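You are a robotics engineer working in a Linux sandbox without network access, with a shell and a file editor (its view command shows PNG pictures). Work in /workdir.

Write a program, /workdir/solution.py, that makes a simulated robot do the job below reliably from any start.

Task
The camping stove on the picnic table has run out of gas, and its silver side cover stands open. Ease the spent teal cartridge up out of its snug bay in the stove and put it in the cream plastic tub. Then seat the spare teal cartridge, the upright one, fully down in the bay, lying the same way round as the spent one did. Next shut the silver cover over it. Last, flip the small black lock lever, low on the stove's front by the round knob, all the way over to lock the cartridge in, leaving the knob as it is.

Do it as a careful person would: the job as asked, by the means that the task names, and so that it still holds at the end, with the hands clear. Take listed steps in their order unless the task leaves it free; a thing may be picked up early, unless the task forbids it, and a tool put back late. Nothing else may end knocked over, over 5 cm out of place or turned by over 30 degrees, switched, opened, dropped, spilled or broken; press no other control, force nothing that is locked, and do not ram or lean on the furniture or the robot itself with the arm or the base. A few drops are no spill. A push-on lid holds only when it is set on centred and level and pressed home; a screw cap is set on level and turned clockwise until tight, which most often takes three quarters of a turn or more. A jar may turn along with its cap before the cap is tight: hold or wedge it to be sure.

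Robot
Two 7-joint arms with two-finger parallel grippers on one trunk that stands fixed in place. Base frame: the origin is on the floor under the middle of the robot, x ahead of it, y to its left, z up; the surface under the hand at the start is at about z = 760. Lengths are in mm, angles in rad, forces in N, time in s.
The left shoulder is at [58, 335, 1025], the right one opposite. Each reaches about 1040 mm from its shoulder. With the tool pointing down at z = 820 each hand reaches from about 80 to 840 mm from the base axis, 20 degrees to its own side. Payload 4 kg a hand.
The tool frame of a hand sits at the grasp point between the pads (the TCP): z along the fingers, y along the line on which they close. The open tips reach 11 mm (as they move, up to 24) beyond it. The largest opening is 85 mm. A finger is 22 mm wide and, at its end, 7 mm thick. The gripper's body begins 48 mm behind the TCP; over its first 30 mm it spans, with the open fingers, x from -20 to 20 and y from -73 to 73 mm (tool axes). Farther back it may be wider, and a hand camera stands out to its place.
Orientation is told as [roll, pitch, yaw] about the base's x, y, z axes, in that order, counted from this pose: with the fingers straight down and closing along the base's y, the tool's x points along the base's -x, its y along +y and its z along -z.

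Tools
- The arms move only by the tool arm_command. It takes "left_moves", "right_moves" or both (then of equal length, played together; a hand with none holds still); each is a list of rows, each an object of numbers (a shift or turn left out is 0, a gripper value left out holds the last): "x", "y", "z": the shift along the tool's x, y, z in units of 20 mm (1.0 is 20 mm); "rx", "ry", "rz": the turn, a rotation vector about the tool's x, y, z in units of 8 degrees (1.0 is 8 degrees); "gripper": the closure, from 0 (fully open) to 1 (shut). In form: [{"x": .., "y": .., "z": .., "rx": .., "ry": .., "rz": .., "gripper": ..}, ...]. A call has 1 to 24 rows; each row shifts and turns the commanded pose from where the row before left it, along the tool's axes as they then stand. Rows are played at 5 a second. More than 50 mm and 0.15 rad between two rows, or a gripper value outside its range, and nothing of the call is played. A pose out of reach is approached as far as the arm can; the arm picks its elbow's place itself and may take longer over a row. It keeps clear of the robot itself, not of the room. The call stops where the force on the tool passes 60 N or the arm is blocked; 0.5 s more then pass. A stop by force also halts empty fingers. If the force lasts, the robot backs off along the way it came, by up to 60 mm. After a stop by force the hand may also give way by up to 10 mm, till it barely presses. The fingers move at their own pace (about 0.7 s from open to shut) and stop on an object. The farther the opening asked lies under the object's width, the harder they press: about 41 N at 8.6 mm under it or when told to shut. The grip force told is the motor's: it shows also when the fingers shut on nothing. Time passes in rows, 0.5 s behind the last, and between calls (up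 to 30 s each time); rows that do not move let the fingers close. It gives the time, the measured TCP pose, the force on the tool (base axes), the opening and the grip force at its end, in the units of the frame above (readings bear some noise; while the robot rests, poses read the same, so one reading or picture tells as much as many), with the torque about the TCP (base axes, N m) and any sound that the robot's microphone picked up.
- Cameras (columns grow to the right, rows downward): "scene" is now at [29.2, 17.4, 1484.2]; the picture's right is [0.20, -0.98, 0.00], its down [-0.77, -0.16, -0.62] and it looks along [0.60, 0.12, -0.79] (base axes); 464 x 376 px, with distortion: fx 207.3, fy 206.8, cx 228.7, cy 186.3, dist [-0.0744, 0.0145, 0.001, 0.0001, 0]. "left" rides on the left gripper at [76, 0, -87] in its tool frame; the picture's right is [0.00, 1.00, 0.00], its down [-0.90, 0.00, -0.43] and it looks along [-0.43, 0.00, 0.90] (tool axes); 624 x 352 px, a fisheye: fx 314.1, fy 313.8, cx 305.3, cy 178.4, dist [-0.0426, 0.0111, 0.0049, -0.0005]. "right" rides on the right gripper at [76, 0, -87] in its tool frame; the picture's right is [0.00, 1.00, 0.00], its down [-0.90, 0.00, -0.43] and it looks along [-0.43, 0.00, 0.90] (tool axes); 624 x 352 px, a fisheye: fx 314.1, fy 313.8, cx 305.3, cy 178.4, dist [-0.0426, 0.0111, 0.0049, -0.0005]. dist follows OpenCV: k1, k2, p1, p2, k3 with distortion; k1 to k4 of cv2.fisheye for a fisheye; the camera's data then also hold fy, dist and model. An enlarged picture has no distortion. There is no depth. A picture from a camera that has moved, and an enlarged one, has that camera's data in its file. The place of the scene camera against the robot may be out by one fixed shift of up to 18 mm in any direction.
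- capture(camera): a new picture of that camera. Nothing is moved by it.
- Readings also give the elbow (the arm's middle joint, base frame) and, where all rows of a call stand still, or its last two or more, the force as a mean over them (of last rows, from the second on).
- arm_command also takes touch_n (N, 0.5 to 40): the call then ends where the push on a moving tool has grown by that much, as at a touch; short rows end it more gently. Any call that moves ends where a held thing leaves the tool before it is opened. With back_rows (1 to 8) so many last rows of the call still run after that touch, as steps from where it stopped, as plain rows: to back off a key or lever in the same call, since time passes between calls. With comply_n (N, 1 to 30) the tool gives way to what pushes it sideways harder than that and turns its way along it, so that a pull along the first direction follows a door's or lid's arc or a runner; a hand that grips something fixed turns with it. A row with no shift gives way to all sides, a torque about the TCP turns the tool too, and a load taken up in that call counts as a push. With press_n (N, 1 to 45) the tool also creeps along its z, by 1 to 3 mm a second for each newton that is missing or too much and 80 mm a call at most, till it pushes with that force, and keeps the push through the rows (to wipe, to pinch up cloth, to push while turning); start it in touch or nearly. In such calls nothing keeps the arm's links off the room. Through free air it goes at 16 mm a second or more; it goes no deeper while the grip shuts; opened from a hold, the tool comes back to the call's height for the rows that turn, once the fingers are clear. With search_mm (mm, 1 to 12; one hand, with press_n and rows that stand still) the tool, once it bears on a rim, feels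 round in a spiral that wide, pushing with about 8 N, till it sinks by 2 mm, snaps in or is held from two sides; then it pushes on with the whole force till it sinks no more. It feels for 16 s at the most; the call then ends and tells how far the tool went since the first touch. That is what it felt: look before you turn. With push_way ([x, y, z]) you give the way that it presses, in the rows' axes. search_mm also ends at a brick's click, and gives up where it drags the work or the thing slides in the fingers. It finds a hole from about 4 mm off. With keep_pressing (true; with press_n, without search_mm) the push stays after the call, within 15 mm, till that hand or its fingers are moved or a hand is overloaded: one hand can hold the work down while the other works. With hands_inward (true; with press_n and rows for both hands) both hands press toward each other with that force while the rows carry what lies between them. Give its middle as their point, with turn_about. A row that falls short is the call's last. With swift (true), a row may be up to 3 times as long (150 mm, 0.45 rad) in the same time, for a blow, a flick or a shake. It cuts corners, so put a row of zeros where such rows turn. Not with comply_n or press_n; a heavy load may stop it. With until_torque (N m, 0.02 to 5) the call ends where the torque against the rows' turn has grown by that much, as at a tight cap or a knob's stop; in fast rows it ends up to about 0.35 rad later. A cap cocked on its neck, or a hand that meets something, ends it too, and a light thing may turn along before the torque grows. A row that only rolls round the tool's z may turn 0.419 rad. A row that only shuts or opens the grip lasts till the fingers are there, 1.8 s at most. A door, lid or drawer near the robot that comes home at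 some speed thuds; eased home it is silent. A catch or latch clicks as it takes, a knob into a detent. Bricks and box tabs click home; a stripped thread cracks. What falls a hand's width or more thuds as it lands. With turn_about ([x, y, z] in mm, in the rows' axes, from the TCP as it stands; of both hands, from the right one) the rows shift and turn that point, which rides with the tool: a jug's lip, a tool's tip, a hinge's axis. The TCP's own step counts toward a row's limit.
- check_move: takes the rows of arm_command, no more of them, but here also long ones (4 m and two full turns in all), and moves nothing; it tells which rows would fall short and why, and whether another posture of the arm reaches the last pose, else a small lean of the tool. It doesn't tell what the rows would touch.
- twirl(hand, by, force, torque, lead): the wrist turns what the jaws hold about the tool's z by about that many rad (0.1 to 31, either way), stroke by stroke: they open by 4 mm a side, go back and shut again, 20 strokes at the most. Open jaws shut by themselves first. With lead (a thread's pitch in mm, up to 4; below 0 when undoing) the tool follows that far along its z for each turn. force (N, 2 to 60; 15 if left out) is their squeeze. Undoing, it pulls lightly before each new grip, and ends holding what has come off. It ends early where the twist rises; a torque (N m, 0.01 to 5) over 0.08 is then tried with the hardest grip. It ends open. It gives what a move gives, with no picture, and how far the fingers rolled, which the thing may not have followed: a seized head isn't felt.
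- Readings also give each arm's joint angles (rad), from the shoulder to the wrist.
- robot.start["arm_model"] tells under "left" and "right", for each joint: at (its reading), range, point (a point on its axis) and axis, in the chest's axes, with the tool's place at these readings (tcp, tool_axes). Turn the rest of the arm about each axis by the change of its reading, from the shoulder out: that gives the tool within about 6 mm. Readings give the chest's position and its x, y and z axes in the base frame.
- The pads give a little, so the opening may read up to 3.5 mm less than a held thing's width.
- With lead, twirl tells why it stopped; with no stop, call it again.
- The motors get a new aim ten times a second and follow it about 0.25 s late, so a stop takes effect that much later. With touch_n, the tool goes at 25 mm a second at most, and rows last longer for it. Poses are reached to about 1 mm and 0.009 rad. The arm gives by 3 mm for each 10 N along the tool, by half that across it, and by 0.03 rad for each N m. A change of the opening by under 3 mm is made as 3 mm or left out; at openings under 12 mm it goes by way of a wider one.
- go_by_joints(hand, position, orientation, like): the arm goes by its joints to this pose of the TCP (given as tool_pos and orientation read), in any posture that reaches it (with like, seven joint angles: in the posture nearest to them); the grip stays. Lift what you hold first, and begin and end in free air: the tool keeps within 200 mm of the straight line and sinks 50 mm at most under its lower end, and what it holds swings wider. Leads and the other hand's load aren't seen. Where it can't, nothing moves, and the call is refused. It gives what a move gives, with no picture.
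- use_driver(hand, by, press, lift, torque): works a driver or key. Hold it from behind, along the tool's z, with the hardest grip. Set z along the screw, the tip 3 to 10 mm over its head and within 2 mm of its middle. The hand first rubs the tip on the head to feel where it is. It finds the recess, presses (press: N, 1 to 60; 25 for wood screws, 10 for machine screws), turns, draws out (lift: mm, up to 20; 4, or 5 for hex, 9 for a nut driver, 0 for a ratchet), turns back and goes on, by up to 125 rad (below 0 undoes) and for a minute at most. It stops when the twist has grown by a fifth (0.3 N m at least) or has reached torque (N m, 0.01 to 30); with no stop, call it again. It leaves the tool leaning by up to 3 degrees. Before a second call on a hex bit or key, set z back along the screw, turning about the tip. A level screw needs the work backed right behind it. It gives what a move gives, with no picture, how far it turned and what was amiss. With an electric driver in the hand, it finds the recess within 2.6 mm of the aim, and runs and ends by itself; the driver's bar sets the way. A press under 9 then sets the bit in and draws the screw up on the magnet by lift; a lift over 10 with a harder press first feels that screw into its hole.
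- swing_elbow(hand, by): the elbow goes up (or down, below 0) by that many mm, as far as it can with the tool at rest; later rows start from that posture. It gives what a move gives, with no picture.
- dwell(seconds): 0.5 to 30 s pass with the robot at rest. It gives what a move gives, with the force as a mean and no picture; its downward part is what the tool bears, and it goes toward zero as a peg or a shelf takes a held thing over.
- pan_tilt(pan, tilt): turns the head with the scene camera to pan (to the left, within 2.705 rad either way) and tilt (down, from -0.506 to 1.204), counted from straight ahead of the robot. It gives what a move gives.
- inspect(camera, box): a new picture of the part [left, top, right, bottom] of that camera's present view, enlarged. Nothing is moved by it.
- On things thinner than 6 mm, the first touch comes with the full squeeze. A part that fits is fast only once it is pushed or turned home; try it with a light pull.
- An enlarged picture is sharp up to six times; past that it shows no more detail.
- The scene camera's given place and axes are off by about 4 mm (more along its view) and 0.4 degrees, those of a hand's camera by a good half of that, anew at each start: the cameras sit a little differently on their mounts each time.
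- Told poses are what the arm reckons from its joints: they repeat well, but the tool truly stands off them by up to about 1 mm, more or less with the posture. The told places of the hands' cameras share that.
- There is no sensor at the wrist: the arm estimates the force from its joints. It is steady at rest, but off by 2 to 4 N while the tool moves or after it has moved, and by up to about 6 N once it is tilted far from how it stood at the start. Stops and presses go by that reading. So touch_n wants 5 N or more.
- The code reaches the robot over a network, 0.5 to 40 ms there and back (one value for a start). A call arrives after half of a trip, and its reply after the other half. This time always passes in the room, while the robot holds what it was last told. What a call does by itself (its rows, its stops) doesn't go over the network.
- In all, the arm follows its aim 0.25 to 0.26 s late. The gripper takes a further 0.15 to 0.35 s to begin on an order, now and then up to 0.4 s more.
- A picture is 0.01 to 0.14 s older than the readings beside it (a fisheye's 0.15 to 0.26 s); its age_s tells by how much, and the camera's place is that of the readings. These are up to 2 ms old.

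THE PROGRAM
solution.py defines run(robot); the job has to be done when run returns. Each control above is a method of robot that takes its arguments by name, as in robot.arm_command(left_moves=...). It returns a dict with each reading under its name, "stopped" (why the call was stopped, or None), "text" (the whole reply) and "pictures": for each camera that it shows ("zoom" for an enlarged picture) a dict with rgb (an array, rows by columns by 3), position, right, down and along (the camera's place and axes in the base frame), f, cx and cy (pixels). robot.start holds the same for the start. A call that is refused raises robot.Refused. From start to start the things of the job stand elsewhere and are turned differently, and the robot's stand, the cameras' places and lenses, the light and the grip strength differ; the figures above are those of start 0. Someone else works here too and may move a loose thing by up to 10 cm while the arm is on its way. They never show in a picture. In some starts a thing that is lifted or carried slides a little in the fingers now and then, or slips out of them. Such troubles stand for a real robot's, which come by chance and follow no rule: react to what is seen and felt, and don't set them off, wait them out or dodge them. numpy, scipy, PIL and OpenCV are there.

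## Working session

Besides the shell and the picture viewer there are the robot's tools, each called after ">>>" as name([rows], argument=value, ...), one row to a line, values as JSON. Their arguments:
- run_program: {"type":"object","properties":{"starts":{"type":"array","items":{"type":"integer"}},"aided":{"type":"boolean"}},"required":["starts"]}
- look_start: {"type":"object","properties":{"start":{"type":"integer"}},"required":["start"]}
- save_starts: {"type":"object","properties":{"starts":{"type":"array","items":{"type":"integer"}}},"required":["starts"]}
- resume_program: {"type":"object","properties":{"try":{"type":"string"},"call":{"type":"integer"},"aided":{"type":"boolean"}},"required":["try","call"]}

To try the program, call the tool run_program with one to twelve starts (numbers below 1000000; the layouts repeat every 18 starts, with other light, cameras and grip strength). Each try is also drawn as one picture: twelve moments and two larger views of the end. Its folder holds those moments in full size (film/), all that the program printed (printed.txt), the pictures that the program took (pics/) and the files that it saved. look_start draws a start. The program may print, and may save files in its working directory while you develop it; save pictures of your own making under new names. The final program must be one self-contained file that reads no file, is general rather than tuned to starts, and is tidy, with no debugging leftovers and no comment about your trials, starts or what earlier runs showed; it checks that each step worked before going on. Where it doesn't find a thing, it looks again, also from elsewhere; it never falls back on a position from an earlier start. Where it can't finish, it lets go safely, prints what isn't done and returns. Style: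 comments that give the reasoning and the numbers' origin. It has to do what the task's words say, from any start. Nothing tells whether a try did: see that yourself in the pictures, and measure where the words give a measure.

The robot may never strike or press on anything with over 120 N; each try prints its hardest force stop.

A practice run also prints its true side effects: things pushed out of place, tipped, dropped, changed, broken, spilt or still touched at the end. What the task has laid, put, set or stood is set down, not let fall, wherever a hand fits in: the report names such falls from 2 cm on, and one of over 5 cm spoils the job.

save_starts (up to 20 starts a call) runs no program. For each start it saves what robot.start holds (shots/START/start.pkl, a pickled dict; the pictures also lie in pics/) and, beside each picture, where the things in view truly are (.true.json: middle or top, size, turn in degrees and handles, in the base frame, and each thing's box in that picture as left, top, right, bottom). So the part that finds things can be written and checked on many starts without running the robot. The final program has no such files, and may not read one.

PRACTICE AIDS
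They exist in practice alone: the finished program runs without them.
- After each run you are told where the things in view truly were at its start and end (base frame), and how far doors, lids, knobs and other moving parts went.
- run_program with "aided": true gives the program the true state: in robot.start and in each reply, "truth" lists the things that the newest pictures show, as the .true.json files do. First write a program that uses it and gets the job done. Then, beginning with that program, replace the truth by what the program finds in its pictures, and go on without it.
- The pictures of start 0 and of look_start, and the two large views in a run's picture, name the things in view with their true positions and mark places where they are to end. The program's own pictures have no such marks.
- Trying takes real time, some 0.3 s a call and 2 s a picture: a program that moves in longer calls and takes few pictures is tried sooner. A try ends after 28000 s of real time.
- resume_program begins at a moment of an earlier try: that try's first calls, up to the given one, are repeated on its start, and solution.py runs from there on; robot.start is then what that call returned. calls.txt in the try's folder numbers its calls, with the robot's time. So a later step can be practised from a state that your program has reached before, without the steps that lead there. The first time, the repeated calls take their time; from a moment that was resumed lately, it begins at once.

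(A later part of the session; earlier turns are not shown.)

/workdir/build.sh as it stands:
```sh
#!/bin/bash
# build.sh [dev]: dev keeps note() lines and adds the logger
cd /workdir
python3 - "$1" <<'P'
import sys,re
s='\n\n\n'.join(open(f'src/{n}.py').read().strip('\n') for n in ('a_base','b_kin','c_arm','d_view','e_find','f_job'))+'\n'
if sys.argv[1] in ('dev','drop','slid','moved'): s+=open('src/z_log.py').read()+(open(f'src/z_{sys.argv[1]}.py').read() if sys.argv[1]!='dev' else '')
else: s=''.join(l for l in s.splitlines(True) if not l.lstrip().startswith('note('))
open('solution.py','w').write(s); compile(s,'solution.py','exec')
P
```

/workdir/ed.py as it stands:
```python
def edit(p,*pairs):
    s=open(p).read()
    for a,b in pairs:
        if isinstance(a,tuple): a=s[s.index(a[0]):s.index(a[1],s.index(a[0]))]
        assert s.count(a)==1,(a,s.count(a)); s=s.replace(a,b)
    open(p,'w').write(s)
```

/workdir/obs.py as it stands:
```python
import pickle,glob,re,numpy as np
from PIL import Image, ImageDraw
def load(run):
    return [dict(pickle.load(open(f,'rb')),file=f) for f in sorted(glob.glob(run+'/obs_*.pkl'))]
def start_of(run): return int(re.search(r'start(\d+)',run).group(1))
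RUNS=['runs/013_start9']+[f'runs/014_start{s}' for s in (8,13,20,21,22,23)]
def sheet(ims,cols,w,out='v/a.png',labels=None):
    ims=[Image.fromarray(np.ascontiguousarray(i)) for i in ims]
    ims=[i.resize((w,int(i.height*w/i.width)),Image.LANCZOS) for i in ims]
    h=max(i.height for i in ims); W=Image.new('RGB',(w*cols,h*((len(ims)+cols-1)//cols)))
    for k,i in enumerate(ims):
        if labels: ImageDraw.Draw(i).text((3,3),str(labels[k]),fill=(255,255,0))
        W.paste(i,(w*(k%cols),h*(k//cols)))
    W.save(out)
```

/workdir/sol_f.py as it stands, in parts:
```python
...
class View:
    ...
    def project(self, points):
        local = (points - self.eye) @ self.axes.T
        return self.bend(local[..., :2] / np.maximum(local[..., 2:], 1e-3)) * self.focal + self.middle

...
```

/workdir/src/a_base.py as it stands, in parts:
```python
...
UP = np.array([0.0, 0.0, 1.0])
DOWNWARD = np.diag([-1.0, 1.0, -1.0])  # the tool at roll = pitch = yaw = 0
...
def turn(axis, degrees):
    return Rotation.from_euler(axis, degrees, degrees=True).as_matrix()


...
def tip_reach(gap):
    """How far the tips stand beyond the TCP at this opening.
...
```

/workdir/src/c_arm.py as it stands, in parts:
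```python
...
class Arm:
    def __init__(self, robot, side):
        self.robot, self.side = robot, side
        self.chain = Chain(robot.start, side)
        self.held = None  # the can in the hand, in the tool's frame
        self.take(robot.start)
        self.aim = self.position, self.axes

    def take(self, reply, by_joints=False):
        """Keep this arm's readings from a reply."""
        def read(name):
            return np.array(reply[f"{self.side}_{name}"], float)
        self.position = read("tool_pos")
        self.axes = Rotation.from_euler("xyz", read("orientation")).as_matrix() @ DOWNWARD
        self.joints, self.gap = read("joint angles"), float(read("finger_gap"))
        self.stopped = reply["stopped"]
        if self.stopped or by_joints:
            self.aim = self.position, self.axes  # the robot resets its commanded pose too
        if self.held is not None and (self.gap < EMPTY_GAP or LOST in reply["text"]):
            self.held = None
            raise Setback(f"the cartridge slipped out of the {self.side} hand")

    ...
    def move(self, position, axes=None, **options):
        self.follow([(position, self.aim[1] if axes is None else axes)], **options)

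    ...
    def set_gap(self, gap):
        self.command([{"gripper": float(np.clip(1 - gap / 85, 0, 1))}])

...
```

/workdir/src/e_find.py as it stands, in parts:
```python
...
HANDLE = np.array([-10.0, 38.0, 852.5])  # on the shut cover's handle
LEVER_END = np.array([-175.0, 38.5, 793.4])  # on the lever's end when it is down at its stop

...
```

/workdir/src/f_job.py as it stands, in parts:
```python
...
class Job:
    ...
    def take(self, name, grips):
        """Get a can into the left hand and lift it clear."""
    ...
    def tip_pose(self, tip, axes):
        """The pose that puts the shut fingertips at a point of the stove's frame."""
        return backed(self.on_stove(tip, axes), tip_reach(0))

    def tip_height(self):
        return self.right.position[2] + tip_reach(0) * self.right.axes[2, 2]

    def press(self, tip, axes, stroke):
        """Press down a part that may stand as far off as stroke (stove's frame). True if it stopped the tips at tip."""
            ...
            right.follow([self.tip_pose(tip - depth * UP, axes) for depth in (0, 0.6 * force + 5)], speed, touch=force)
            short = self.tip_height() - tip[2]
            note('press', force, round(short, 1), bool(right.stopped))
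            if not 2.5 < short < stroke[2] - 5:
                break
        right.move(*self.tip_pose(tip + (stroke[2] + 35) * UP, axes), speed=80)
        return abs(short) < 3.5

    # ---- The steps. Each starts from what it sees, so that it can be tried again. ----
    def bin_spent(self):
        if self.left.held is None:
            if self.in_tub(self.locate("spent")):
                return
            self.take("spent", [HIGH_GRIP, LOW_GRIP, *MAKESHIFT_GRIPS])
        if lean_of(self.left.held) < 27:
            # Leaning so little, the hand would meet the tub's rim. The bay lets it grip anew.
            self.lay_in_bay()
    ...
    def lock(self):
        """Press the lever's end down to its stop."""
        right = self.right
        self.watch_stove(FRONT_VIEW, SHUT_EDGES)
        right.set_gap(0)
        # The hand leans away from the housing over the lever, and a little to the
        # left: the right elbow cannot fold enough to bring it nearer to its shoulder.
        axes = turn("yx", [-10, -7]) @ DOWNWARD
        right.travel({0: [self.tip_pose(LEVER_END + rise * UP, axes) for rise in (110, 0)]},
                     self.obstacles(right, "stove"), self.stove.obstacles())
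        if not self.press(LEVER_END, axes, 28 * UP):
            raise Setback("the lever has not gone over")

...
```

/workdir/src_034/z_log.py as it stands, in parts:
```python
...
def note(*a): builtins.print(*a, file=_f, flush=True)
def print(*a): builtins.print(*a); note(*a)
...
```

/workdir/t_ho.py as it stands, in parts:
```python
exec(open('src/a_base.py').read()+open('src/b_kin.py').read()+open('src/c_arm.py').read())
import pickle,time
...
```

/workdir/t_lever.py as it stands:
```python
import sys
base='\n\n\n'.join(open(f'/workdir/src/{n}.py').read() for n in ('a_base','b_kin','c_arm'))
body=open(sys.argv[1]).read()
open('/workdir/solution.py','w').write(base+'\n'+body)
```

View /workdir/v/a.png

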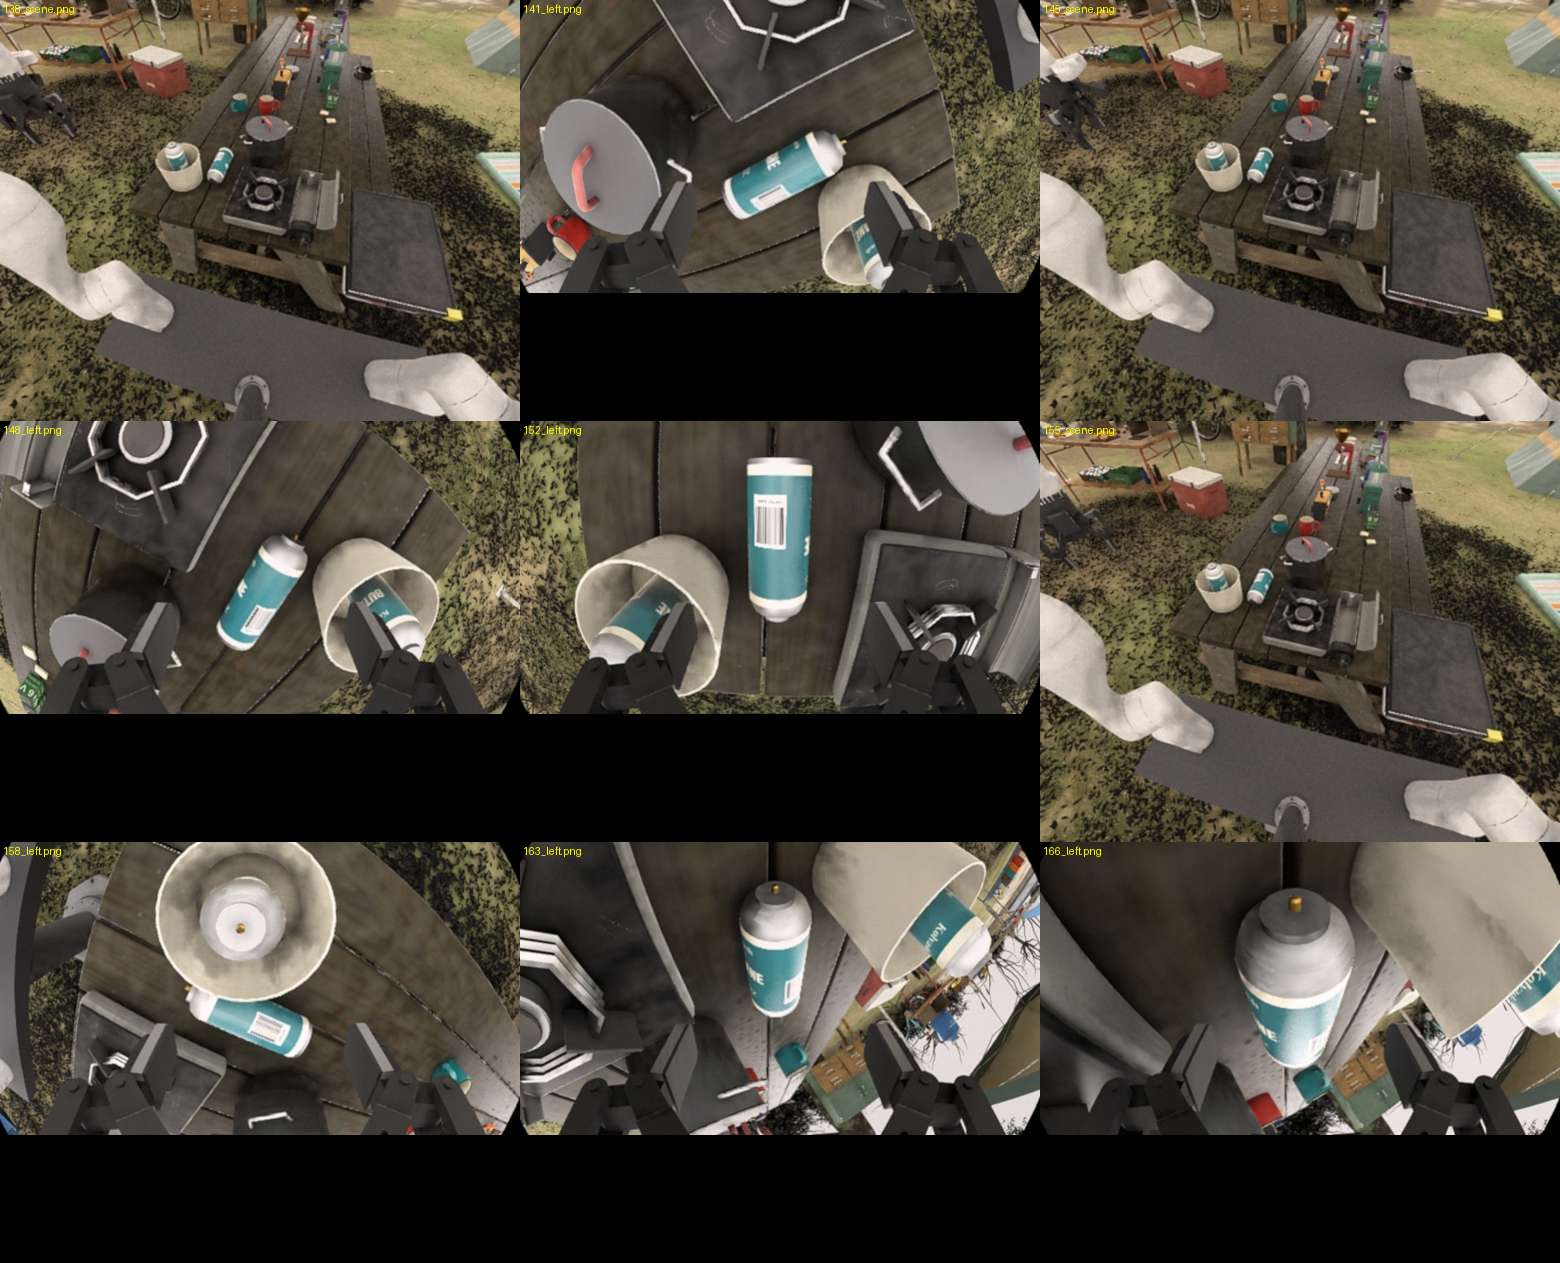

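```bash
cd /workdir; cat > x_view.py <<'P'
import pickle,numpy as np,glob
from PIL import Image
from obs import sheet
ns={'note':lambda *a:None}
exec('\n'.join(open(f'src/{n}.py').read() for n in ('a_base','b_kin','c_arm','d_view','e_find')),ns)
ims=[]
for f in ('runs/044_start152/obs_121.pkl','runs/044_start152/obs_133.pkl'):
    o=pickle.load(open(f,'rb')); rgb=o['pic']['rgb']
    b=[t for t in o['truth'] if 'lever' in t['name']][0]
    cx,cy=ns['View'](o['pic']).project(np.array(b['centre'])).astype(int); print(cx,cy)
    p=np.pad(rgb,((60,60),(60,60),(0,0)))
    crop=p[cy+20:cy+100,cx:cx+120].astype(float)
    ims.append((255*(crop/255)**0.5).astype(np.uint8))
for f in sorted(glob.glob('runs/045_start152/pics/*right.png'))[-2:]:
    rgb=np.array(Image.open(f).convert('RGB')); crop=rgb[150:310,190:430].astype(float)
    ims.append((255*(crop/255)**0.5).astype(np.uint8))
sheet(ims,2,600,'v/b.png')
P
python3 x_view.py
```

```text
345 -1
340 0
```

View /workdir/v/b.png

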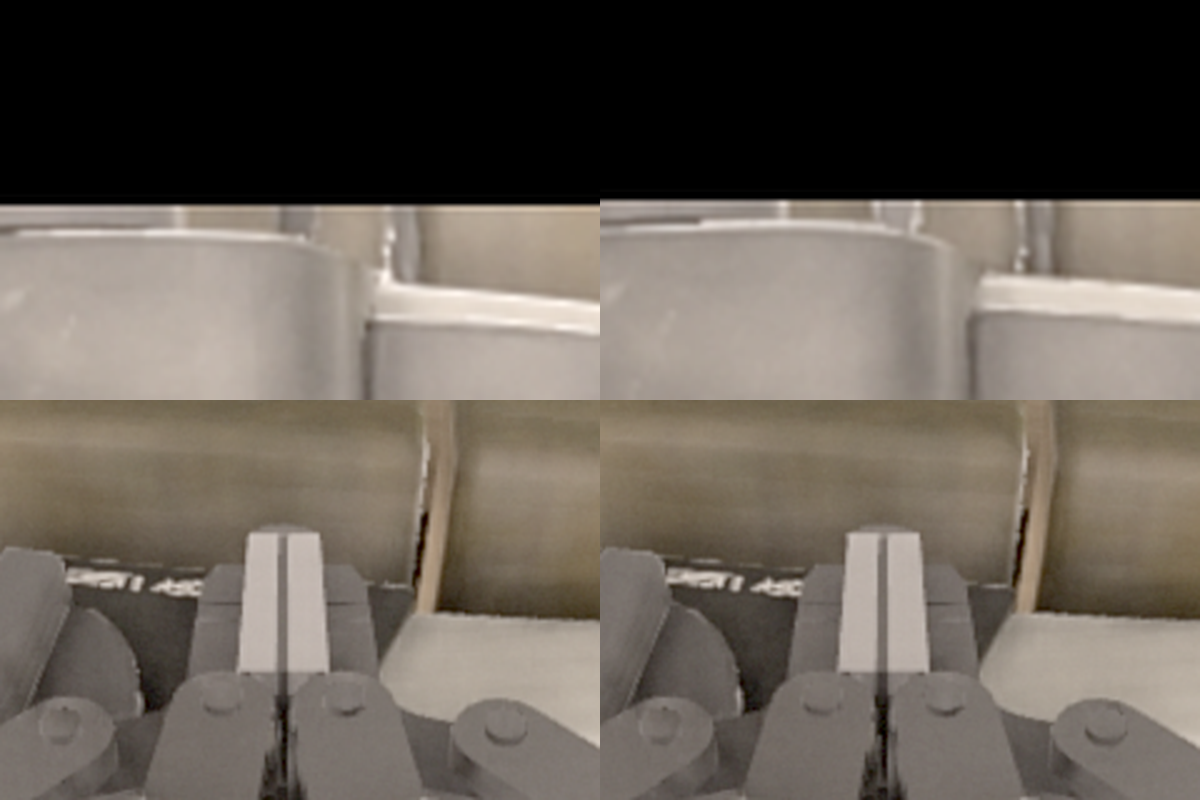

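```bash
cd /workdir; cat > x1.py <<'P'
def run(robot):
    np.set_printoptions(precision=2, suppress=True, linewidth=170)
    def show(r, tag):
        print(tag, r['time'], r['right_tool_pos'], np.degrees(r['right_orientation']), 'F', r['right_wrist_force'], 'q', r['right_joint angles'], r['right_finger_gap'], r['stopped'])
    r = robot.start
    show(r, 'start')
    A = Rotation.from_euler('xyz', r['right_orientation']).as_matrix() @ DOWNWARD
    def go(d, n=4, **k):
        v = A.T @ np.array(d, float) / 20 / n
        return robot.arm_command(right_moves=[dict(x=v[0], y=v[1], z=v[2])] * n, **k)
    robot.capture(camera='right')
    for k in range(6):
        show(go([0, 0, -2.3], 4, touch_n=15), f'down {k}')
        robot.capture(camera='right')
P
python3 t_lever.py x1.py
```

```text
(no output)
```

>>> resume_program(try="044_start152", call=126)

```text
start 152: the program ran to its end; ended at 260 s after 13 calls; force stops 0; side effects: stove lock is still touched; picture: runs/046_start152/film.png
truly, at the start (base frame, mm): butane cartridge middle [454.0, 42.0, 809.0], turned -90.0 degrees; mixing tub middle [400.0, 588.0, 823.0], turned -22.0 degrees; butane cartridge middle [670.0, 513.0, 851.0], turned -70.0 degrees; cartridge bay top [457.0, 47.0, 776.0], turned -90.0 degrees; cartridge cover middle [458.0, -42.0, 847.0], turned to 115.0 degrees (shut 0.0, open 115.0); cartridge lock lever middle [289.0, 86.0, 802.0], turned to 0.0 degrees (shut 0.0, open 50.0); stove knob middle [294.0, 40.0, 816.0], turned to 0.0 degrees (shut 0.0, open 160.0); cartridge clamp middle [572.0, 47.0, 816.0], slid to 0.0 (shut 0.0, open 43.0); butane stove middle [443.0, 167.0, 807.0], turned -90.0 degrees
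truly, at the end (base frame, mm): butane cartridge middle [399.0, 590.0, 855.0], turned 169.0 degrees; mixing tub middle [400.0, 588.0, 823.0], turned -22.0 degrees; butane cartridge middle [437.0, 46.0, 809.0], turned 90.0 degrees; cartridge bay top [457.0, 47.0, 776.0], turned -90.0 degrees; cartridge cover middle [458.0, 48.0, 846.0], turned to -0.0 degrees (shut 0.0, open 115.0); cartridge lock lever middle [289.0, 86.0, 790.0], turned to 50.0 degrees (shut 0.0, open 50.0); stove knob middle [294.0, 40.0, 816.0], turned to 0.0 degrees (shut 0.0, open 160.0); butane stove middle [443.0, 167.0, 807.0], turned -90.0 degrees
truly, parts that move: cartridge cover turns from 0 (shut) to 115 (open) degrees: 115 at the start, -0 to 115 on the way, -0 at the end; cartridge lock lever turns from 0 (shut) to 50 (open) degrees: 0 at the start, 0 to 50 on the way, 50 at the end; stove knob turns from 0 (shut) to 160 (open) degrees: 0 at the start, 0 to 0 on the way, 0 at the end; cartridge clamp slides from 0 (shut) to 43 (open) mm: 0 at the start, 0 to 0 on the way, 0 at the end
start 251.9 [277.9, 90.0, 817.6] [ -7.22 -10.31   0.92] F [-0.4, 0.7, 7.3] q [1.255, 0.695, 0.044, 1.688, 0.251, 0.829, 1.749] 0.0 None
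down 0 253.2 [277.3, 91.7, 816.8] [ -7.1  -10.43   0.92] F [-1.3, 0.8, 9.3] q [1.258, 0.696, 0.044, 1.688, 0.253, 0.827, 1.745] 0.0 None
down 1 254.5 [277.0, 92.4, 816.3] [ -6.99 -10.49   0.97] F [-2.3, 1.1, 13.4] q [1.26, 0.698, 0.044, 1.688, 0.255, 0.824, 1.744] 0.0 None
down 2 255.8 [276.8, 94.7, 814.5] [ -6.7  -10.6    1.09] F [-3.1, 4.4, 13.6] q [1.262, 0.702, 0.044, 1.686, 0.255, 0.817, 1.742] 0.0 None
down 3 257.2 [277.2, 97.3, 810.0] [ -6.42 -10.49   1.2 ] F [-2.3, 8.1, 6.4] q [1.258, 0.71, 0.042, 1.686, 0.257, 0.801, 1.744] 0.0 None
down 4 258.5 [277.4, 97.9, 808.7] [ -6.3  -10.49   1.2 ] F [-0.6, 8.8, 8.5] q [1.26, 0.712, 0.042, 1.688, 0.257, 0.796, 1.74] 0.0 None
down 5 259.8 [277.4, 97.9, 808.7] [ -6.3 -10.6   1.2] F [-1.8, 8.0, 13.8] q [1.26, 0.712, 0.042, 1.688, 0.258, 0.798, 1.738] 0.0 None
```

```bash
cd /workdir
python3 - <<'P'
import glob,re,numpy as np
rows=[]
for f in sorted(glob.glob('runs/0[2-4]*/log.txt')):
    L=open(f).read().split('\n')
    idx=[i for i,l in enumerate(L) if re.search(r' r .* o -[678] -(9|10|11) ',l)]
    if not idx: continue
    seq=[]
    for l in L[idx[0]:]:
        m=re.search(r'arm r (\S+) (\S+) (\S+) o .* F (\S+) (\S+) (\S+) gap',l)
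        if l.startswith('press'): seq.append(l); break
        if m: seq.append((np.array(m.groups(),float),'click' in l))
    pts=[s for s in seq if not isinstance(s,str)]
    if len(pts)<2: continue
    p0=pts[0][0]
    print(f.split('/')[1].ljust(13),f'{p0[0]:.0f},{p0[1]:.0f}',' | '.join(f"{p[0]-p0[0]:.1f} {p[1]-p0[1]:.1f} {p[2]:.1f} F{p[5]:.0f}{'*' if c else ''}" for p,c in pts[-2:]),'click' if any(c for _,c in pts) else 'NOCLICK',seq[-1] if isinstance(seq[-1],str) else '')
P
```

```text
025_start11   377,-1 0.0 0.0 844.2 F-0 | 0.3 -0.1 817.2 F2* click press 15 1.0 True [ 0.3 -0.5  1.9]
025_start13   364,-94 0.0 0.0 844.0 F1 | 0.3 -0.3 817.4 F3* click press 15 1.2 True [ 0.3 -0.7  2.7]
025_start14   327,82 0.0 0.0 844.0 F-0 | 0.2 -0.6 816.9 F2* click press 15 0.7 True [-0.9 -0.9  1.8]
025_start15   328,-26 0.0 0.0 843.9 F2 | 0.6 -0.8 817.8 F3* click press 15 1.6 True [-0.8 -0.2  2.9]
025_start16   377,30 0.0 0.0 843.7 F-1 | -0.2 -0.8 817.0 F-1* click press 15 0.8 True [-1.6 -0.1 -0.8]
025_start17   328,-26 0.0 0.0 844.5 F1 | -0.6 -0.5 817.5 F3* click press 15 1.3 True [-2.7 -1.4  3.3]
025_start26   278,90 0.0 0.0 843.6 F-0 | 0.2 -1.6 817.9 F2* click press 15 1.7 True [-2.1  0.5  2.4]
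025_start27   395,-142 0.0 0.0 844.4 F-0 | 0.4 -1.2 817.5 F2* click press 15 1.3 True [-2.7  1.5  1.7]
025_start3    277,-145 0.0 0.0 844.2 F1 | 0.0 -0.7 816.8 F0* click press 15 0.6 True [-1.4 -0.2  0.3]
025_start8    278,90 0.0 0.0 843.8 F-0 | -0.5 -0.7 817.9 F1* click press 15 1.7 True [0.1 0.4 0.8]
025_start9    396,-142 0.0 0.0 843.2 F-0 | -0.4 -0.8 817.5 F1* click press 15 1.3 True [ 0.2 -0.6  1.1]
026_start12   327,43 0.0 0.0 844.6 F-2 | -0.4 -0.5 817.2 F1* click press 15 1.0 True [-2.4  1.2  0.7]
026_start28   279,28 0.0 0.0 843.8 F1 | 0.0 -0.6 817.6 F2* click press 15 1.4 True [-0.1 -2.1  2.1]
026_start29   377,0 0.0 0.0 844.5 F1 | 0.3 -0.8 817.3 F1* click press 15 1.1 True [-2.1 -0.1  1.1]
026_start31   364,-93 0.0 0.0 843.3 F-0 | 0.8 -0.2 817.5 F3* click press 15 1.3 True [-2.  -0.9  2.8]
026_start33   326,-28 0.0 0.0 843.8 F0 | 0.4 0.3 816.9 F1* click press 15 0.7 True [-0.3 -1.1  1.1]
028_start104  327,82 -0.3 -0.6 821.9 F2 | -1.2 -0.9 816.4 F2* click press 15 -0.9 True [ 2.  -1.3  1.7]
028_start105  328,-27 -0.2 -0.8 820.8 F2 | -1.2 -0.8 816.6 F1* click press 15 -0.6 True [-0.1  1.1  1.1]
028_start107  328,-25 -0.4 -0.5 821.6 F3 | -1.3 -0.4 816.2 F4* click press 15 -1.1 True [-1.6  2.4  3.6]
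028_start108  377,1 -0.5 -1.0 821.0 F4 | -1.9 0.2 816.2 F1* click press 15 -1.1 True [-1.3  0.7  0.6]
028_start109  327,-91 -0.4 -0.9 821.2 F4 | -1.1 -0.7 816.7 F3* click press 15 -0.6 True [0.2 1.5 3.2]
028_start110  342,-142 -0.6 -1.0 821.6 F2 | -1.4 -1.1 816.4 F1* click press 15 -0.9 True [-2.2 -1.2  1.1]
028_start111  278,-146 -0.7 -0.2 821.5 F4 | -1.3 -0.4 816.8 F3* click press 15 -0.5 True [ 0.1 -0.7  3.1]
028_start112  377,-80 -0.1 -0.1 820.9 F5 | -0.6 0.1 816.7 F4* click press 15 -0.6 True [-0.2  1.7  3.8]
028_start113  327,-75 -0.5 0.0 821.2 F4 | -1.1 -0.3 816.5 F4* click press 15 -0.8 True [ 0.3 -1.4  3.6]
028_start114  328,-78 -0.6 -0.6 821.9 F4 | -1.2 -0.5 816.7 F2* click press 15 -0.6 True [-1.1 -0.6  2.1]
028_start115  328,-3 -1.0 -0.3 821.3 F3 | -1.5 -0.6 816.7 F2* click press 15 -0.6 True [-1.9 -1.4  1.8]
032_start106  377,34 -0.2 -0.2 821.2 F1 | -0.4 -1.5 816.8 F2* click press 15 -0.5 True [-2.3  0.8  2.2]
032_start109  327,-91 -0.3 -1.0 821.6 F5 | -0.9 -0.6 816.3 F2* click press 15 -1.0 True [-2.3  0.3  1.9]
032_start2    343,-143 -0.2 -0.7 821.7 F2 | -0.9 -0.7 817.2 F0* click press 15 -0.1 True [ 2.5 -0.6  0.2]
032_start4    375,-78 -1.0 -0.7 821.5 F2 | -1.0 -0.4 816.8 F1* click press 15 -0.5 True [-0.1 -0.7  0.7]
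032_start5    328,-74 -1.2 -0.9 821.3 F1 | -2.2 -0.4 816.7 F1* click press 15 -0.6 True [-3.3 -0.3  0.9]
032_start8    278,90 -0.4 -0.2 820.4 F3 | -1.3 -0.4 817.3 F2* click press 15 -0.0 True [-0.4 -0.4  2. ]
033_start116  277,92 -0.4 -0.8 822.3 F2 | -1.8 4.9 808.5 F9* click press 15 -8.8 False [-3.5  8.2  9.1]
033_start117  396,-144 -0.5 -0.5 820.4 F4 | -0.6 -0.4 817.5 F3* click press 15 0.2 True [-2.2  1.3  2.9]
033_start118  278,28 -0.3 -0.6 821.3 F1 | -1.2 -0.4 817.0 F1* click press 15 -0.3 True [-0.8  0.2  0.7]
033_start119  379,1 -0.5 -0.6 821.8 F4 | -1.3 -1.4 817.8 F2* click press 15 0.6 True [-0.7 -0.3  2.5]
033_start120  328,44 -0.8 -0.2 820.5 F2 | -1.9 -0.8 816.8 F1* click press 15 -0.5 True [-2.1 -0.6  0.8]
033_start121  365,-93 -0.5 -1.0 821.0 F5 | -1.4 -0.9 816.8 F3* click press 15 -0.5 True [-0.3  0.4  3.4]
033_start122  326,82 -0.2 -0.4 820.9 F2 | -0.6 -0.2 816.5 F3* click press 15 -0.8 True [-0.9 -0.3  2.8]
033_start123  329,-27 -0.6 -0.8 822.2 F3 | -1.9 -0.7 816.9 F2* click press 15 -0.4 True [-2.3  1.2  1.9]
034_start124  377,32 -0.7 -0.5 820.6 F1 | -1.1 -0.5 816.5 F1* click press 15 -0.8 True [1.9 1.  1.1]
034_start125  328,-27 0.0 0.1 821.3 F3 | -1.2 0.4 817.3 F0* click press 15 0.0 True [ 0.  -0.1  0.4]
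034_start126  376,-2 0.3 -1.0 821.7 F3 | -0.5 -0.7 816.9 F1* click press 15 -0.4 True [-1.4 -0.3  1.2]
034_start127  328,-93 -1.0 -0.8 822.0 F1 | -1.6 -0.6 816.6 F1* click press 15 -0.7 True [-1.6  0.8  1.3]
034_start128  343,-143 0.1 -0.3 820.1 F2 | -0.6 -0.7 817.4 F2* click press 15 0.1 True [-0.8  0.6  1.5]
034_start129  277,-146 -0.4 -0.4 821.2 F3 | -0.9 -0.6 816.8 F3* click press 15 -0.5 True [-1.6  0.1  2.7]
034_start130  379,-81 -1.0 -0.3 820.6 F4 | -1.4 0.3 817.5 F3* click press 15 0.2 True [-2.2  0.6  3.1]
034_start131  326,-76 -0.3 -1.3 821.0 F1 | -0.8 -1.2 816.4 F0* click press 15 -0.9 True [ 0.8 -1.3  0.4]
034_start132  328,-80 -0.6 0.0 822.0 F3 | -1.3 -0.6 817.1 F1* click press 15 -0.2 True [ 0.9 -0.4  1.3]
034_start133  327,-6 0.1 -0.6 821.2 F2 | -0.6 -1.2 816.8 F2* click press 15 -0.5 True [ 0.3 -1.1  2.1]
034_start134  279,89 -0.8 -0.3 821.0 F2 | -1.8 -0.3 817.2 F2* click press 15 -0.1 True [-0.7  0.2  2.5]
034_start135  396,-145 -0.8 -0.6 821.1 F2 | -1.2 -0.3 817.1 F1* click press 15 -0.1 True [1.1 0.5 1.4]
036_start24   328,-81 -0.2 1.2 817.0 F5* | -0.2 1.3 816.8 F1 click press 15 -0.5 True [-0.2 -0.8  1.3]
038_start24   327,-80 -0.4 1.5 817.3 F2 | -0.3 1.4 816.6 F1* click press 15 -0.7 True [-0.8 -1.1  0.7]
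039_start0    381,-7 -0.4 0.9 818.4 F6* | -0.6 0.8 818.3 F4 click press 15 1.0 True [ 0.4 -0.8  3.5]
039_start1    325,-90 -0.2 1.6 815.8 F2 | 0.0 5.2 807.0 F15* click press 15 -10.3 False [-0.8  3.7 14.8]
039_start11   376,-5 -0.7 0.8 817.3 F2* | -0.5 1.2 816.2 F1 click press 15 -1.1 True [0.3 0.4 0.7]
039_start12   327,41 -0.4 1.6 817.3 F3* | -0.3 1.3 817.1 F0 click press 15 -0.2 True [-1.4  0.3  0.4]
039_start3    276,-146 0.2 1.3 816.6 F3* | 0.0 1.4 816.3 F2 click press 15 -1.0 True [1.4 1.2 1.8]
039_start9    396,-145 0.0 0.5 817.8 F4* | -0.3 0.6 817.6 F2 click press 15 0.3 True [ 0.1 -0.4  1.9]
041_start143  327,-28 0.3 1.0 817.1 F4* | -0.1 1.1 816.9 F-0 click press 15 -0.4 True
042_start10   280,26 -0.1 1.7 818.0 F8* | -0.6 2.0 817.8 F2 click press 15 0.5 True
042_start11   377,-3 0.3 1.1 817.0 F3* | -0.2 1.4 816.8 F1 click press 15 -0.4 True
042_start14   328,82 0.0 1.1 817.2 F4* | -0.2 0.9 817.1 F2 click press 15 -0.2 True
042_start143  327,-27 0.4 1.2 817.0 F4* | -0.2 1.1 816.9 F2 click press 15 -0.3 True
042_start5    328,-75 0.4 1.3 817.5 F4* | -0.1 1.3 817.3 F1 click press 15 0.0 True
042_start7    328,-5 -0.2 1.2 817.0 F7* | -0.4 1.2 817.0 F5 click press 15 -0.3 True
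044_start152  278,89 -0.7 1.4 817.3 F7* | -1.0 8.4 808.8 F12 click press 15 -8.5 False
```

```bash
cd /workdir; grep -h "heard" runs/04[124]*/log.txt runs/034*/log.txt | sed 's/.* o \([-0-9]* [-0-9]*\) .*gap \([0-9.]*\) .*heard/\1 gap \2 heard/' | sort | uniq -c | sort -rn | head; cat > x1.py <<'P'
def run(robot):
    np.set_printoptions(precision=1, suppress=True, linewidth=170)
    right = Arm(robot, 'right')
    axes = turn('z', 0.9) @ turn("yx", [-10, -7]) @ DOWNWARD
    right.aim = right.position, right.axes
    for dy in (-1, -2.5, -4, -5.5, -7, -8.5):
        p = np.array([278.4, 88.9 + dy, 816.7])
        right.move(p + 28 * UP, axes, speed=80)
        right.move(p + (0 if dy == -1 else 6) * UP, speed=3 if dy == -1 else 20, touch=15)
        out = []
        for depth in (0, 3, 6, 9, 12):
            r = robot.dwell(seconds=0.5)
            right.move(p - depth * UP, speed=3, touch=25)
            r = robot.dwell(seconds=0.5)
            out.append(f"{right.position - p} F{r['right_wrist_force'][1]:.0f},{r['right_wrist_force'][2]:.0f}")
            if right.position[2] < p[2] - 3: break
        print(dy, *out)
        right.move(p + 28 * UP, axes, speed=80)
P
python3 t_lever.py x1.py
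```

```text
      9 -7 -10 gap 0.0 heard: click  the force on the tool changed by as much as was asked; the commanded 
      7 -7 -10 gap 0.0 heard: click
      3 -7 -11 gap 0.0 heard: click  the force on the tool changed by as much as was asked; the commanded 
      2 0 0 gap 0.0 heard: thud  the force on the tool changed by as much as was asked; the commanded 
      1 -8 -10 gap 0.0 heard: click
```

>>> resume_program(try="044_start152", call=124)

```text
start 152: the program ran to its end; ended at 356 s after 88 calls; force stops 0; side effects: none; picture: runs/047_start152/film.png
truly, at the start (base frame, mm): butane cartridge middle [454.0, 42.0, 809.0], turned -90.0 degrees; mixing tub middle [400.0, 588.0, 823.0], turned -22.0 degrees; butane cartridge middle [670.0, 513.0, 851.0], turned -70.0 degrees; cartridge bay top [457.0, 47.0, 776.0], turned -90.0 degrees; cartridge cover middle [458.0, -42.0, 847.0], turned to 115.0 degrees (shut 0.0, open 115.0); cartridge lock lever middle [289.0, 86.0, 802.0], turned to 0.0 degrees (shut 0.0, open 50.0); stove knob middle [294.0, 40.0, 816.0], turned to 0.0 degrees (shut 0.0, open 160.0); cartridge clamp middle [572.0, 47.0, 816.0], slid to 0.0 (shut 0.0, open 43.0); butane stove middle [443.0, 167.0, 807.0], turned -90.0 degrees
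truly, at the end (base frame, mm): butane cartridge middle [399.0, 590.0, 855.0], turned 169.0 degrees; mixing tub middle [400.0, 588.0, 823.0], turned -22.0 degrees; butane cartridge middle [440.0, 43.0, 809.0], turned 92.0 degrees; cartridge bay top [460.0, 43.0, 776.0], turned -88.0 degrees; cartridge cover middle [462.0, 43.0, 846.0], turned to -0.0 degrees (shut 0.0, open 115.0); cartridge lock lever middle [292.0, 77.0, 790.0], turned to 50.0 degrees (shut 0.0, open 50.0); stove knob middle [298.0, 31.0, 816.0], turned to 0.0 degrees (shut 0.0, open 160.0); butane stove middle [443.0, 162.0, 807.0], turned -88.0 degrees
truly, parts that move: cartridge cover turns from 0 (shut) to 115 (open) degrees: 115 at the start, -0 to 115 on the way, -0 at the end; cartridge lock lever turns from 0 (shut) to 50 (open) degrees: 0 at the start, 0 to 50 on the way, 50 at the end; stove knob turns from 0 (shut) to 160 (open) degrees: 0 at the start, 0 to 0 on the way, 0 at the end; cartridge clamp slides from 0 (shut) to 43 (open) mm: 0 at the start, 0 to 0 on the way, 0 at the end
-1 [-0.3  1.6  1.1] F1,6 [-0.3  1.7  0.8] F-1,11 [-0.3  1.7  0.6] F-3,17 [-1.4  5.2 -0.9] F5,10 [-0.8  9.2 -7.5] F8,6
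-2.5 [0.8 2.6 0.9] F1,6 [0.1 3.5 0. ] F1,10 [ 0.1  5.4 -1.9] F5,10 [-0.3  8.  -6.1] F7,7
-4 [0.9 3.2 0.3] F2,5 [ 0.5  3.9 -0.6] F3,10 [ 0.1  5.6 -2.6] F5,9 [ 0.3  8.1 -7.4] F8,5
-5.5 [1.3 3.3 0.2] F2,6 [ 0.9  4.3 -0.9] F3,8 [ 0.4  5.9 -3.2] F6,9
-7 [1.2 3.6 0.4] F1,6 [ 0.7  4.7 -0.2] F2,10 [ 0.5  6.9 -2.8] F4,10 [ 0.3  9.  -7.8] F8,5
-8.5 [1.3 3.7 0. ] F2,8 [ 0.9  5.2 -1.5] F2,10 [ 0.6  8.3 -5.1] F6,6
```

```bash
cd /workdir; cat > x1.py <<'P'
def run(robot):
    np.set_printoptions(precision=1, suppress=True, linewidth=170)
    right = Arm(robot, 'right')
    tip = np.array([282.4, 86.0, 793.4])
    def pose(t, axes): return t - tip_reach(0) * axes[:, 2], axes
    first = True
    for roll, gap in ((-7, 0), (0, 0), (0, 5)):
        axes = turn('z', 0.9) @ turn("yx", [-10, roll]) @ DOWNWARD
        right.move(*pose(tip + 28 * UP, axes), speed=80)
        right.set_gap(gap)
        if first:
            right.move(*pose(tip + [0, -1.5, -2], axes), speed=8); first = False
        print('roll', roll, 'gap', right.gap)
        for dy in (-7, -5, -3, -1, 1, 3, 5):
            t = tip + [0, dy, 0]
            right.move(*pose(t + 10 * UP, axes), speed=40)
            right.move(*pose(t - 2.5 * UP, axes), speed=8)
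            r = robot.dwell(seconds=0.5); right.take(r)
            print('  ', dy, right.position + tip_reach(0) * right.axes[:, 2] - tip, 'F', r['right_wrist_force'])
            right.move(*pose(t + 10 * UP, axes), speed=40)
P
python3 t_lever.py x1.py
```

```text
(no output)
```

>>> resume_program(try="044_start152", call=124)

```text
start 152: the program ran to its end; ended at 351 s after 91 calls; force stops 0; side effects: none; picture: runs/048_start152/film.png
truly, at the start (base frame, mm): butane cartridge middle [454.0, 42.0, 809.0], turned -90.0 degrees; mixing tub middle [400.0, 588.0, 823.0], turned -22.0 degrees; butane cartridge middle [670.0, 513.0, 851.0], turned -70.0 degrees; cartridge bay top [457.0, 47.0, 776.0], turned -90.0 degrees; cartridge cover middle [458.0, -42.0, 847.0], turned to 115.0 degrees (shut 0.0, open 115.0); cartridge lock lever middle [289.0, 86.0, 802.0], turned to 0.0 degrees (shut 0.0, open 50.0); stove knob middle [294.0, 40.0, 816.0], turned to 0.0 degrees (shut 0.0, open 160.0); cartridge clamp middle [572.0, 47.0, 816.0], slid to 0.0 (shut 0.0, open 43.0); butane stove middle [443.0, 167.0, 807.0], turned -90.0 degrees
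truly, at the end (base frame, mm): butane cartridge middle [399.0, 590.0, 855.0], turned 169.0 degrees; mixing tub middle [400.0, 588.0, 823.0], turned -22.0 degrees; butane cartridge middle [436.0, 46.0, 809.0], turned 90.0 degrees; cartridge bay top [457.0, 47.0, 776.0], turned -90.0 degrees; cartridge cover middle [458.0, 48.0, 846.0], turned to -0.0 degrees (shut 0.0, open 115.0); cartridge lock lever middle [289.0, 86.0, 790.0], turned to 50.0 degrees (shut 0.0, open 50.0); stove knob middle [294.0, 40.0, 816.0], turned to 0.0 degrees (shut 0.0, open 160.0); butane stove middle [443.0, 167.0, 807.0], turned -90.0 degrees
truly, parts that move: cartridge cover turns from 0 (shut) to 115 (open) degrees: 115 at the start, -0 to 115 on the way, -0 at the end; cartridge lock lever turns from 0 (shut) to 50 (open) degrees: 0 at the start, 0 to 50 on the way, 50 at the end; stove knob turns from 0 (shut) to 160 (open) degrees: 0 at the start, 0 to 0 on the way, 0 at the end; cartridge clamp slides from 0 (shut) to 43 (open) mm: 0 at the start, 0 to 0 on the way, 0 at the end
roll -7 gap 0.0
   -7 [-0.2 -6.2 -0.7] F [-2.3, 0.3, 8.0]
   -5 [-0.4 -4.3 -0. ] F [0.9, 2.4, 7.4]
   -3 [-0.5 -2.7  0.4] F [-0.8, 1.5, 9.9]
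   -1 [-1.5 -0.2 -0.3] F [-0.4, 2.4, 5.7]
   1 [-1.2  1.8 -0.5] F [-0.2, 1.3, 5.4]
   3 [-1.1  3.5 -0.7] F [0.3, -0.3, 5.1]
   5 [-1.7  5.5 -1.8] F [0.1, 0.6, 3.7]
roll 0 gap 0.0
   -7 [-2.1 -6.6 -1.3] F [-0.8, 1.0, 3.2]
   -5 [-2.1 -4.5 -0.8] F [1.0, 2.0, 5.0]
   -3 [-2.6 -2.4 -0.6] F [0.2, 1.9, 2.4]
   -1 [-3.3 -0.6 -1.1] F [0.6, 3.2, 0.4]
   1 [-3.2  1.1 -0.7] F [0.3, 1.4, 1.5]
   3 [-3.5  3.3 -0.3] F [0.6, -0.1, 1.1]
   5 [-3.6  5.8  0.2] F [-0.6, 2.8, 2.0]
roll 0 gap 6.1
   -7 [-4.3 -6.1  0.3] F [0.7, 2.0, 2.5]
   -5 [-4.4 -4.3  1.3] F [0.3, 1.8, 0.2]
   -3 [-4.4 -2.4  1.7] F [0.7, 2.9, 0.3]
   -1 [-5.  -0.6  1.7] F [0.3, 1.3, 2.7]
   1 [-5.4  1.5  2.3] F [0.3, 3.6, 1.3]
   3 [-5.6  3.6  2.3] F [0.0, 2.6, 1.9]
   5 [-5.7  5.8  2.6] F [-1.0, 2.1, 2.0]
```

```bash
cd /workdir; cp -r src src_043; python3 - <<'P'
from ed import edit
edit('src/c_arm.py',
("""        self.held = None  # the can in the hand, in the tool's frame
""","""        self.held = None  # the can in the hand, in the tool's frame
        self.clicks = 0   # how many the microphone has picked up during this arm's moves
"""),
("""        self.stopped = reply["stopped"]
""","""        self.stopped = reply["stopped"]
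        self.clicks += any(line.startswith("heard") and "click" in line for line in reply["text"].splitlines())
"""))
edit('src/e_find.py',
("""LEVER_END = np.array([-175.0, 38.5, 793.4])""","""LEVER_END = np.array([-175.0, 37.5, 793.4])"""))
edit('src/f_job.py',
("""    # ---- The steps. Each starts""","""    def click_home(self, tip, axes, stroke):
        \"\"\"Press such a part only lightly, to one step past the click of its catch. True if it has clicked.\"\"\"
        right = self.right
        right.move(*self.tip_pose(tip + stroke, axes), speed=80)
        before = right.clicks
        for depth in range(0, 15, 3):  # each step beyond the stop adds about 5 N
            clicked = right.clicks > before
            right.move(*self.tip_pose(tip - depth * UP, axes), speed=6, touch=15)
            note('click_home', depth, round(self.tip_height() - tip[2], 1), right.clicks - before)
            if clicked or right.stopped:
                break
        right.move(*self.tip_pose(tip + stroke, axes), speed=80)
        return right.clicks > before

    # ---- The steps. Each starts"""),
("""        if not self.press(LEVER_END, axes, 28 * UP):
""","""        # Under load the arm gives sideways too, so a firm press may slide off the narrow lever; it comes second.
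        if not any(push(LEVER_END, axes, 28 * UP) for push in (self.click_home, self.press)):
"""))
P
grep -h "heard" runs/044_start152/log.txt | head -2; python3 - <<'P'
import pickle
s=pickle.load(open('/workdir/shots/8/start.pkl','rb')); print(repr(s['text'][-300:])); print(s['stopped'])
P
./build.sh dev
```

```text
  #126 252.6 arm r 277.7 90.7 817.3 o -7 -10 1 F -1.0 0.8 6.8 gap 0.0 24 heard: click
'.0, 0.0]\nright_finger_gap: 85.1\nright_finger_force: 0.2\nright_joint angles: [0.771, 0.288, 0.019, 1.285, -0.003, 1.569, 2.391]\nright_elbow: [148.9, -250.9, 1428.0]\nchest position: [0.0, 0.1, 1024.8]\nchest axes: [[1.0, -0.0002, 0.0], [0.0002, 1.0, 0.0], [0.0, 0.0, 1.0]]\nhead pan, tilt: [0.616, 0.876]'
None
```

>>> run_program(starts=[152,116,3], aided=true)

```text
start 152: the program ran to its end; ended at 249 s after 133 calls; force stops 0; side effects: none; picture: runs/049_start152/film.png
truly, at the start (base frame, mm): butane cartridge middle [454.0, 42.0, 809.0], turned -90.0 degrees; mixing tub middle [400.0, 588.0, 823.0], turned -22.0 degrees; butane cartridge middle [670.0, 513.0, 851.0], turned -70.0 degrees; cartridge bay top [457.0, 47.0, 776.0], turned -90.0 degrees; cartridge cover middle [458.0, -42.0, 847.0], turned to 115.0 degrees (shut 0.0, open 115.0); cartridge lock lever middle [289.0, 86.0, 802.0], turned to 0.0 degrees (shut 0.0, open 50.0); stove knob middle [294.0, 40.0, 816.0], turned to 0.0 degrees (shut 0.0, open 160.0); cartridge clamp middle [572.0, 47.0, 816.0], slid to 0.0 (shut 0.0, open 43.0); butane stove middle [443.0, 167.0, 807.0], turned -90.0 degrees
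truly, at the end (base frame, mm): butane cartridge middle [399.0, 591.0, 855.0], turned 169.0 degrees; mixing tub middle [400.0, 588.0, 823.0], turned -22.0 degrees; butane cartridge middle [436.0, 46.0, 809.0], turned 89.0 degrees; cartridge cover middle [457.0, 48.0, 846.0], turned to -0.0 degrees (shut 0.0, open 115.0)
truly, parts that move: cartridge cover turns from 0 (shut) to 115 (open) degrees: 115 at the start, -0 to 115 on the way, -0 at the end; cartridge lock lever turns from 0 (shut) to 50 (open) degrees: 0 at the start, 0 to 50 on the way, 50 at the end; stove knob turns from 0 (shut) to 160 (open) degrees: 0 at the start, 0 to 0 on the way, 0 at the end; cartridge clamp slides from 0 (shut) to 43 (open) mm: 0 at the start, 0 to 43 on the way, 43 at the end
Done.

start 116: the program ran to its end; ended at 250 s after 133 calls; force stops 0; side effects: none; picture: runs/049_start116/film.png
truly, at the start (base frame, mm): butane cartridge middle [454.0, 42.0, 809.0], turned -90.0 degrees; mixing tub middle [400.0, 588.0, 823.0], turned -22.0 degrees; butane cartridge middle [670.0, 513.0, 851.0], turned -70.0 degrees; cartridge bay top [457.0, 47.0, 776.0], turned -90.0 degrees; cartridge cover middle [458.0, -42.0, 847.0], turned to 115.0 degrees (shut 0.0, open 115.0); cartridge lock lever middle [289.0, 86.0, 802.0], turned to 0.0 degrees (shut 0.0, open 50.0); stove knob middle [294.0, 40.0, 816.0], turned to 0.0 degrees (shut 0.0, open 160.0); pot lid middle [725.0, 268.0, 927.0], turned -135.0 degrees; butane stove middle [443.0, 167.0, 807.0], turned -90.0 degrees; cartridge clamp middle [572.0, 47.0, 816.0], slid to 0.0 (shut 0.0, open 43.0); camp pot middle [725.0, 268.0, 835.0], turned -45.0 degrees
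truly, at the end (base frame, mm): butane cartridge middle [395.0, 587.0, 855.0], turned 168.0 degrees; mixing tub middle [400.0, 588.0, 823.0], turned -22.0 degrees; butane cartridge middle [437.0, 47.0, 809.0], turned 89.0 degrees; cartridge cover middle [458.0, 48.0, 846.0], turned to -0.0 degrees (shut 0.0, open 115.0)
truly, parts that move: cartridge cover turns from 0 (shut) to 115 (open) degrees: 115 at the start, -0 to 115 on the way, -0 at the end; cartridge lock lever turns from 0 (shut) to 50 (open) degrees: 0 at the start, 0 to 50 on the way, 50 at the end; stove knob turns from 0 (shut) to 160 (open) degrees: 0 at the start, 0 to 0 on the way, 0 at the end; cartridge clamp slides from 0 (shut) to 43 (open) mm: 0 at the start, 0 to 43 on the way, 43 at the end
Done.

start 3: the program ran to its end; ended at 238 s after 129 calls; force stops 0; side effects: none; picture: runs/049_start3/film.png
truly, at the start (base frame, mm): butane cartridge middle [454.0, -194.0, 809.0], turned -90.0 degrees; mixing tub middle [500.0, 493.0, 823.0], turned -138.0 degrees; butane cartridge middle [670.0, 304.0, 851.0], turned -38.0 degrees; cartridge bay top [457.0, -189.0, 776.0], turned -90.0 degrees; cartridge cover middle [458.0, -278.0, 847.0], turned to 115.0 degrees (shut 0.0, open 115.0); cartridge lock lever middle [289.0, -150.0, 802.0], turned to 0.0 degrees (shut 0.0, open 50.0); stove knob middle [294.0, -196.0, 816.0], turned to 0.0 degrees (shut 0.0, open 160.0); cartridge clamp middle [572.0, -189.0, 816.0], slid to 0.0 (shut 0.0, open 43.0); butane stove middle [443.0, -69.0, 807.0], turned -90.0 degrees; pot lid middle [725.0, 32.0, 927.0], turned -135.0 degrees
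truly, at the end (base frame, mm): butane cartridge middle [496.0, 494.0, 855.0], turned -12.0 degrees; mixing tub middle [500.0, 493.0, 823.0], turned -138.0 degrees; butane cartridge middle [437.0, -186.0, 809.0], turned -90.0 degrees; cartridge bay top [457.0, -189.0, 776.0], turned -90.0 degrees; cartridge cover middle [458.0, -188.0, 846.0], turned to -0.0 degrees (shut 0.0, open 115.0); cartridge lock lever middle [289.0, -150.0, 790.0], turned to 50.0 degrees (shut 0.0, open 50.0)
truly, parts that move: cartridge cover turns from 0 (shut) to 115 (open) degrees: 115 at the start, -0 to 115 on the way, -0 at the end; cartridge lock lever turns from 0 (shut) to 50 (open) degrees: 0 at the start, 0 to 50 on the way, 50 at the end; stove knob turns from 0 (shut) to 160 (open) degrees: 0 at the start, 0 to 0 on the way, 0 at the end; cartridge clamp slides from 0 (shut) to 43 (open) mm: 0 at the start, 0 to 43 on the way, 43 at the end
Done.
```

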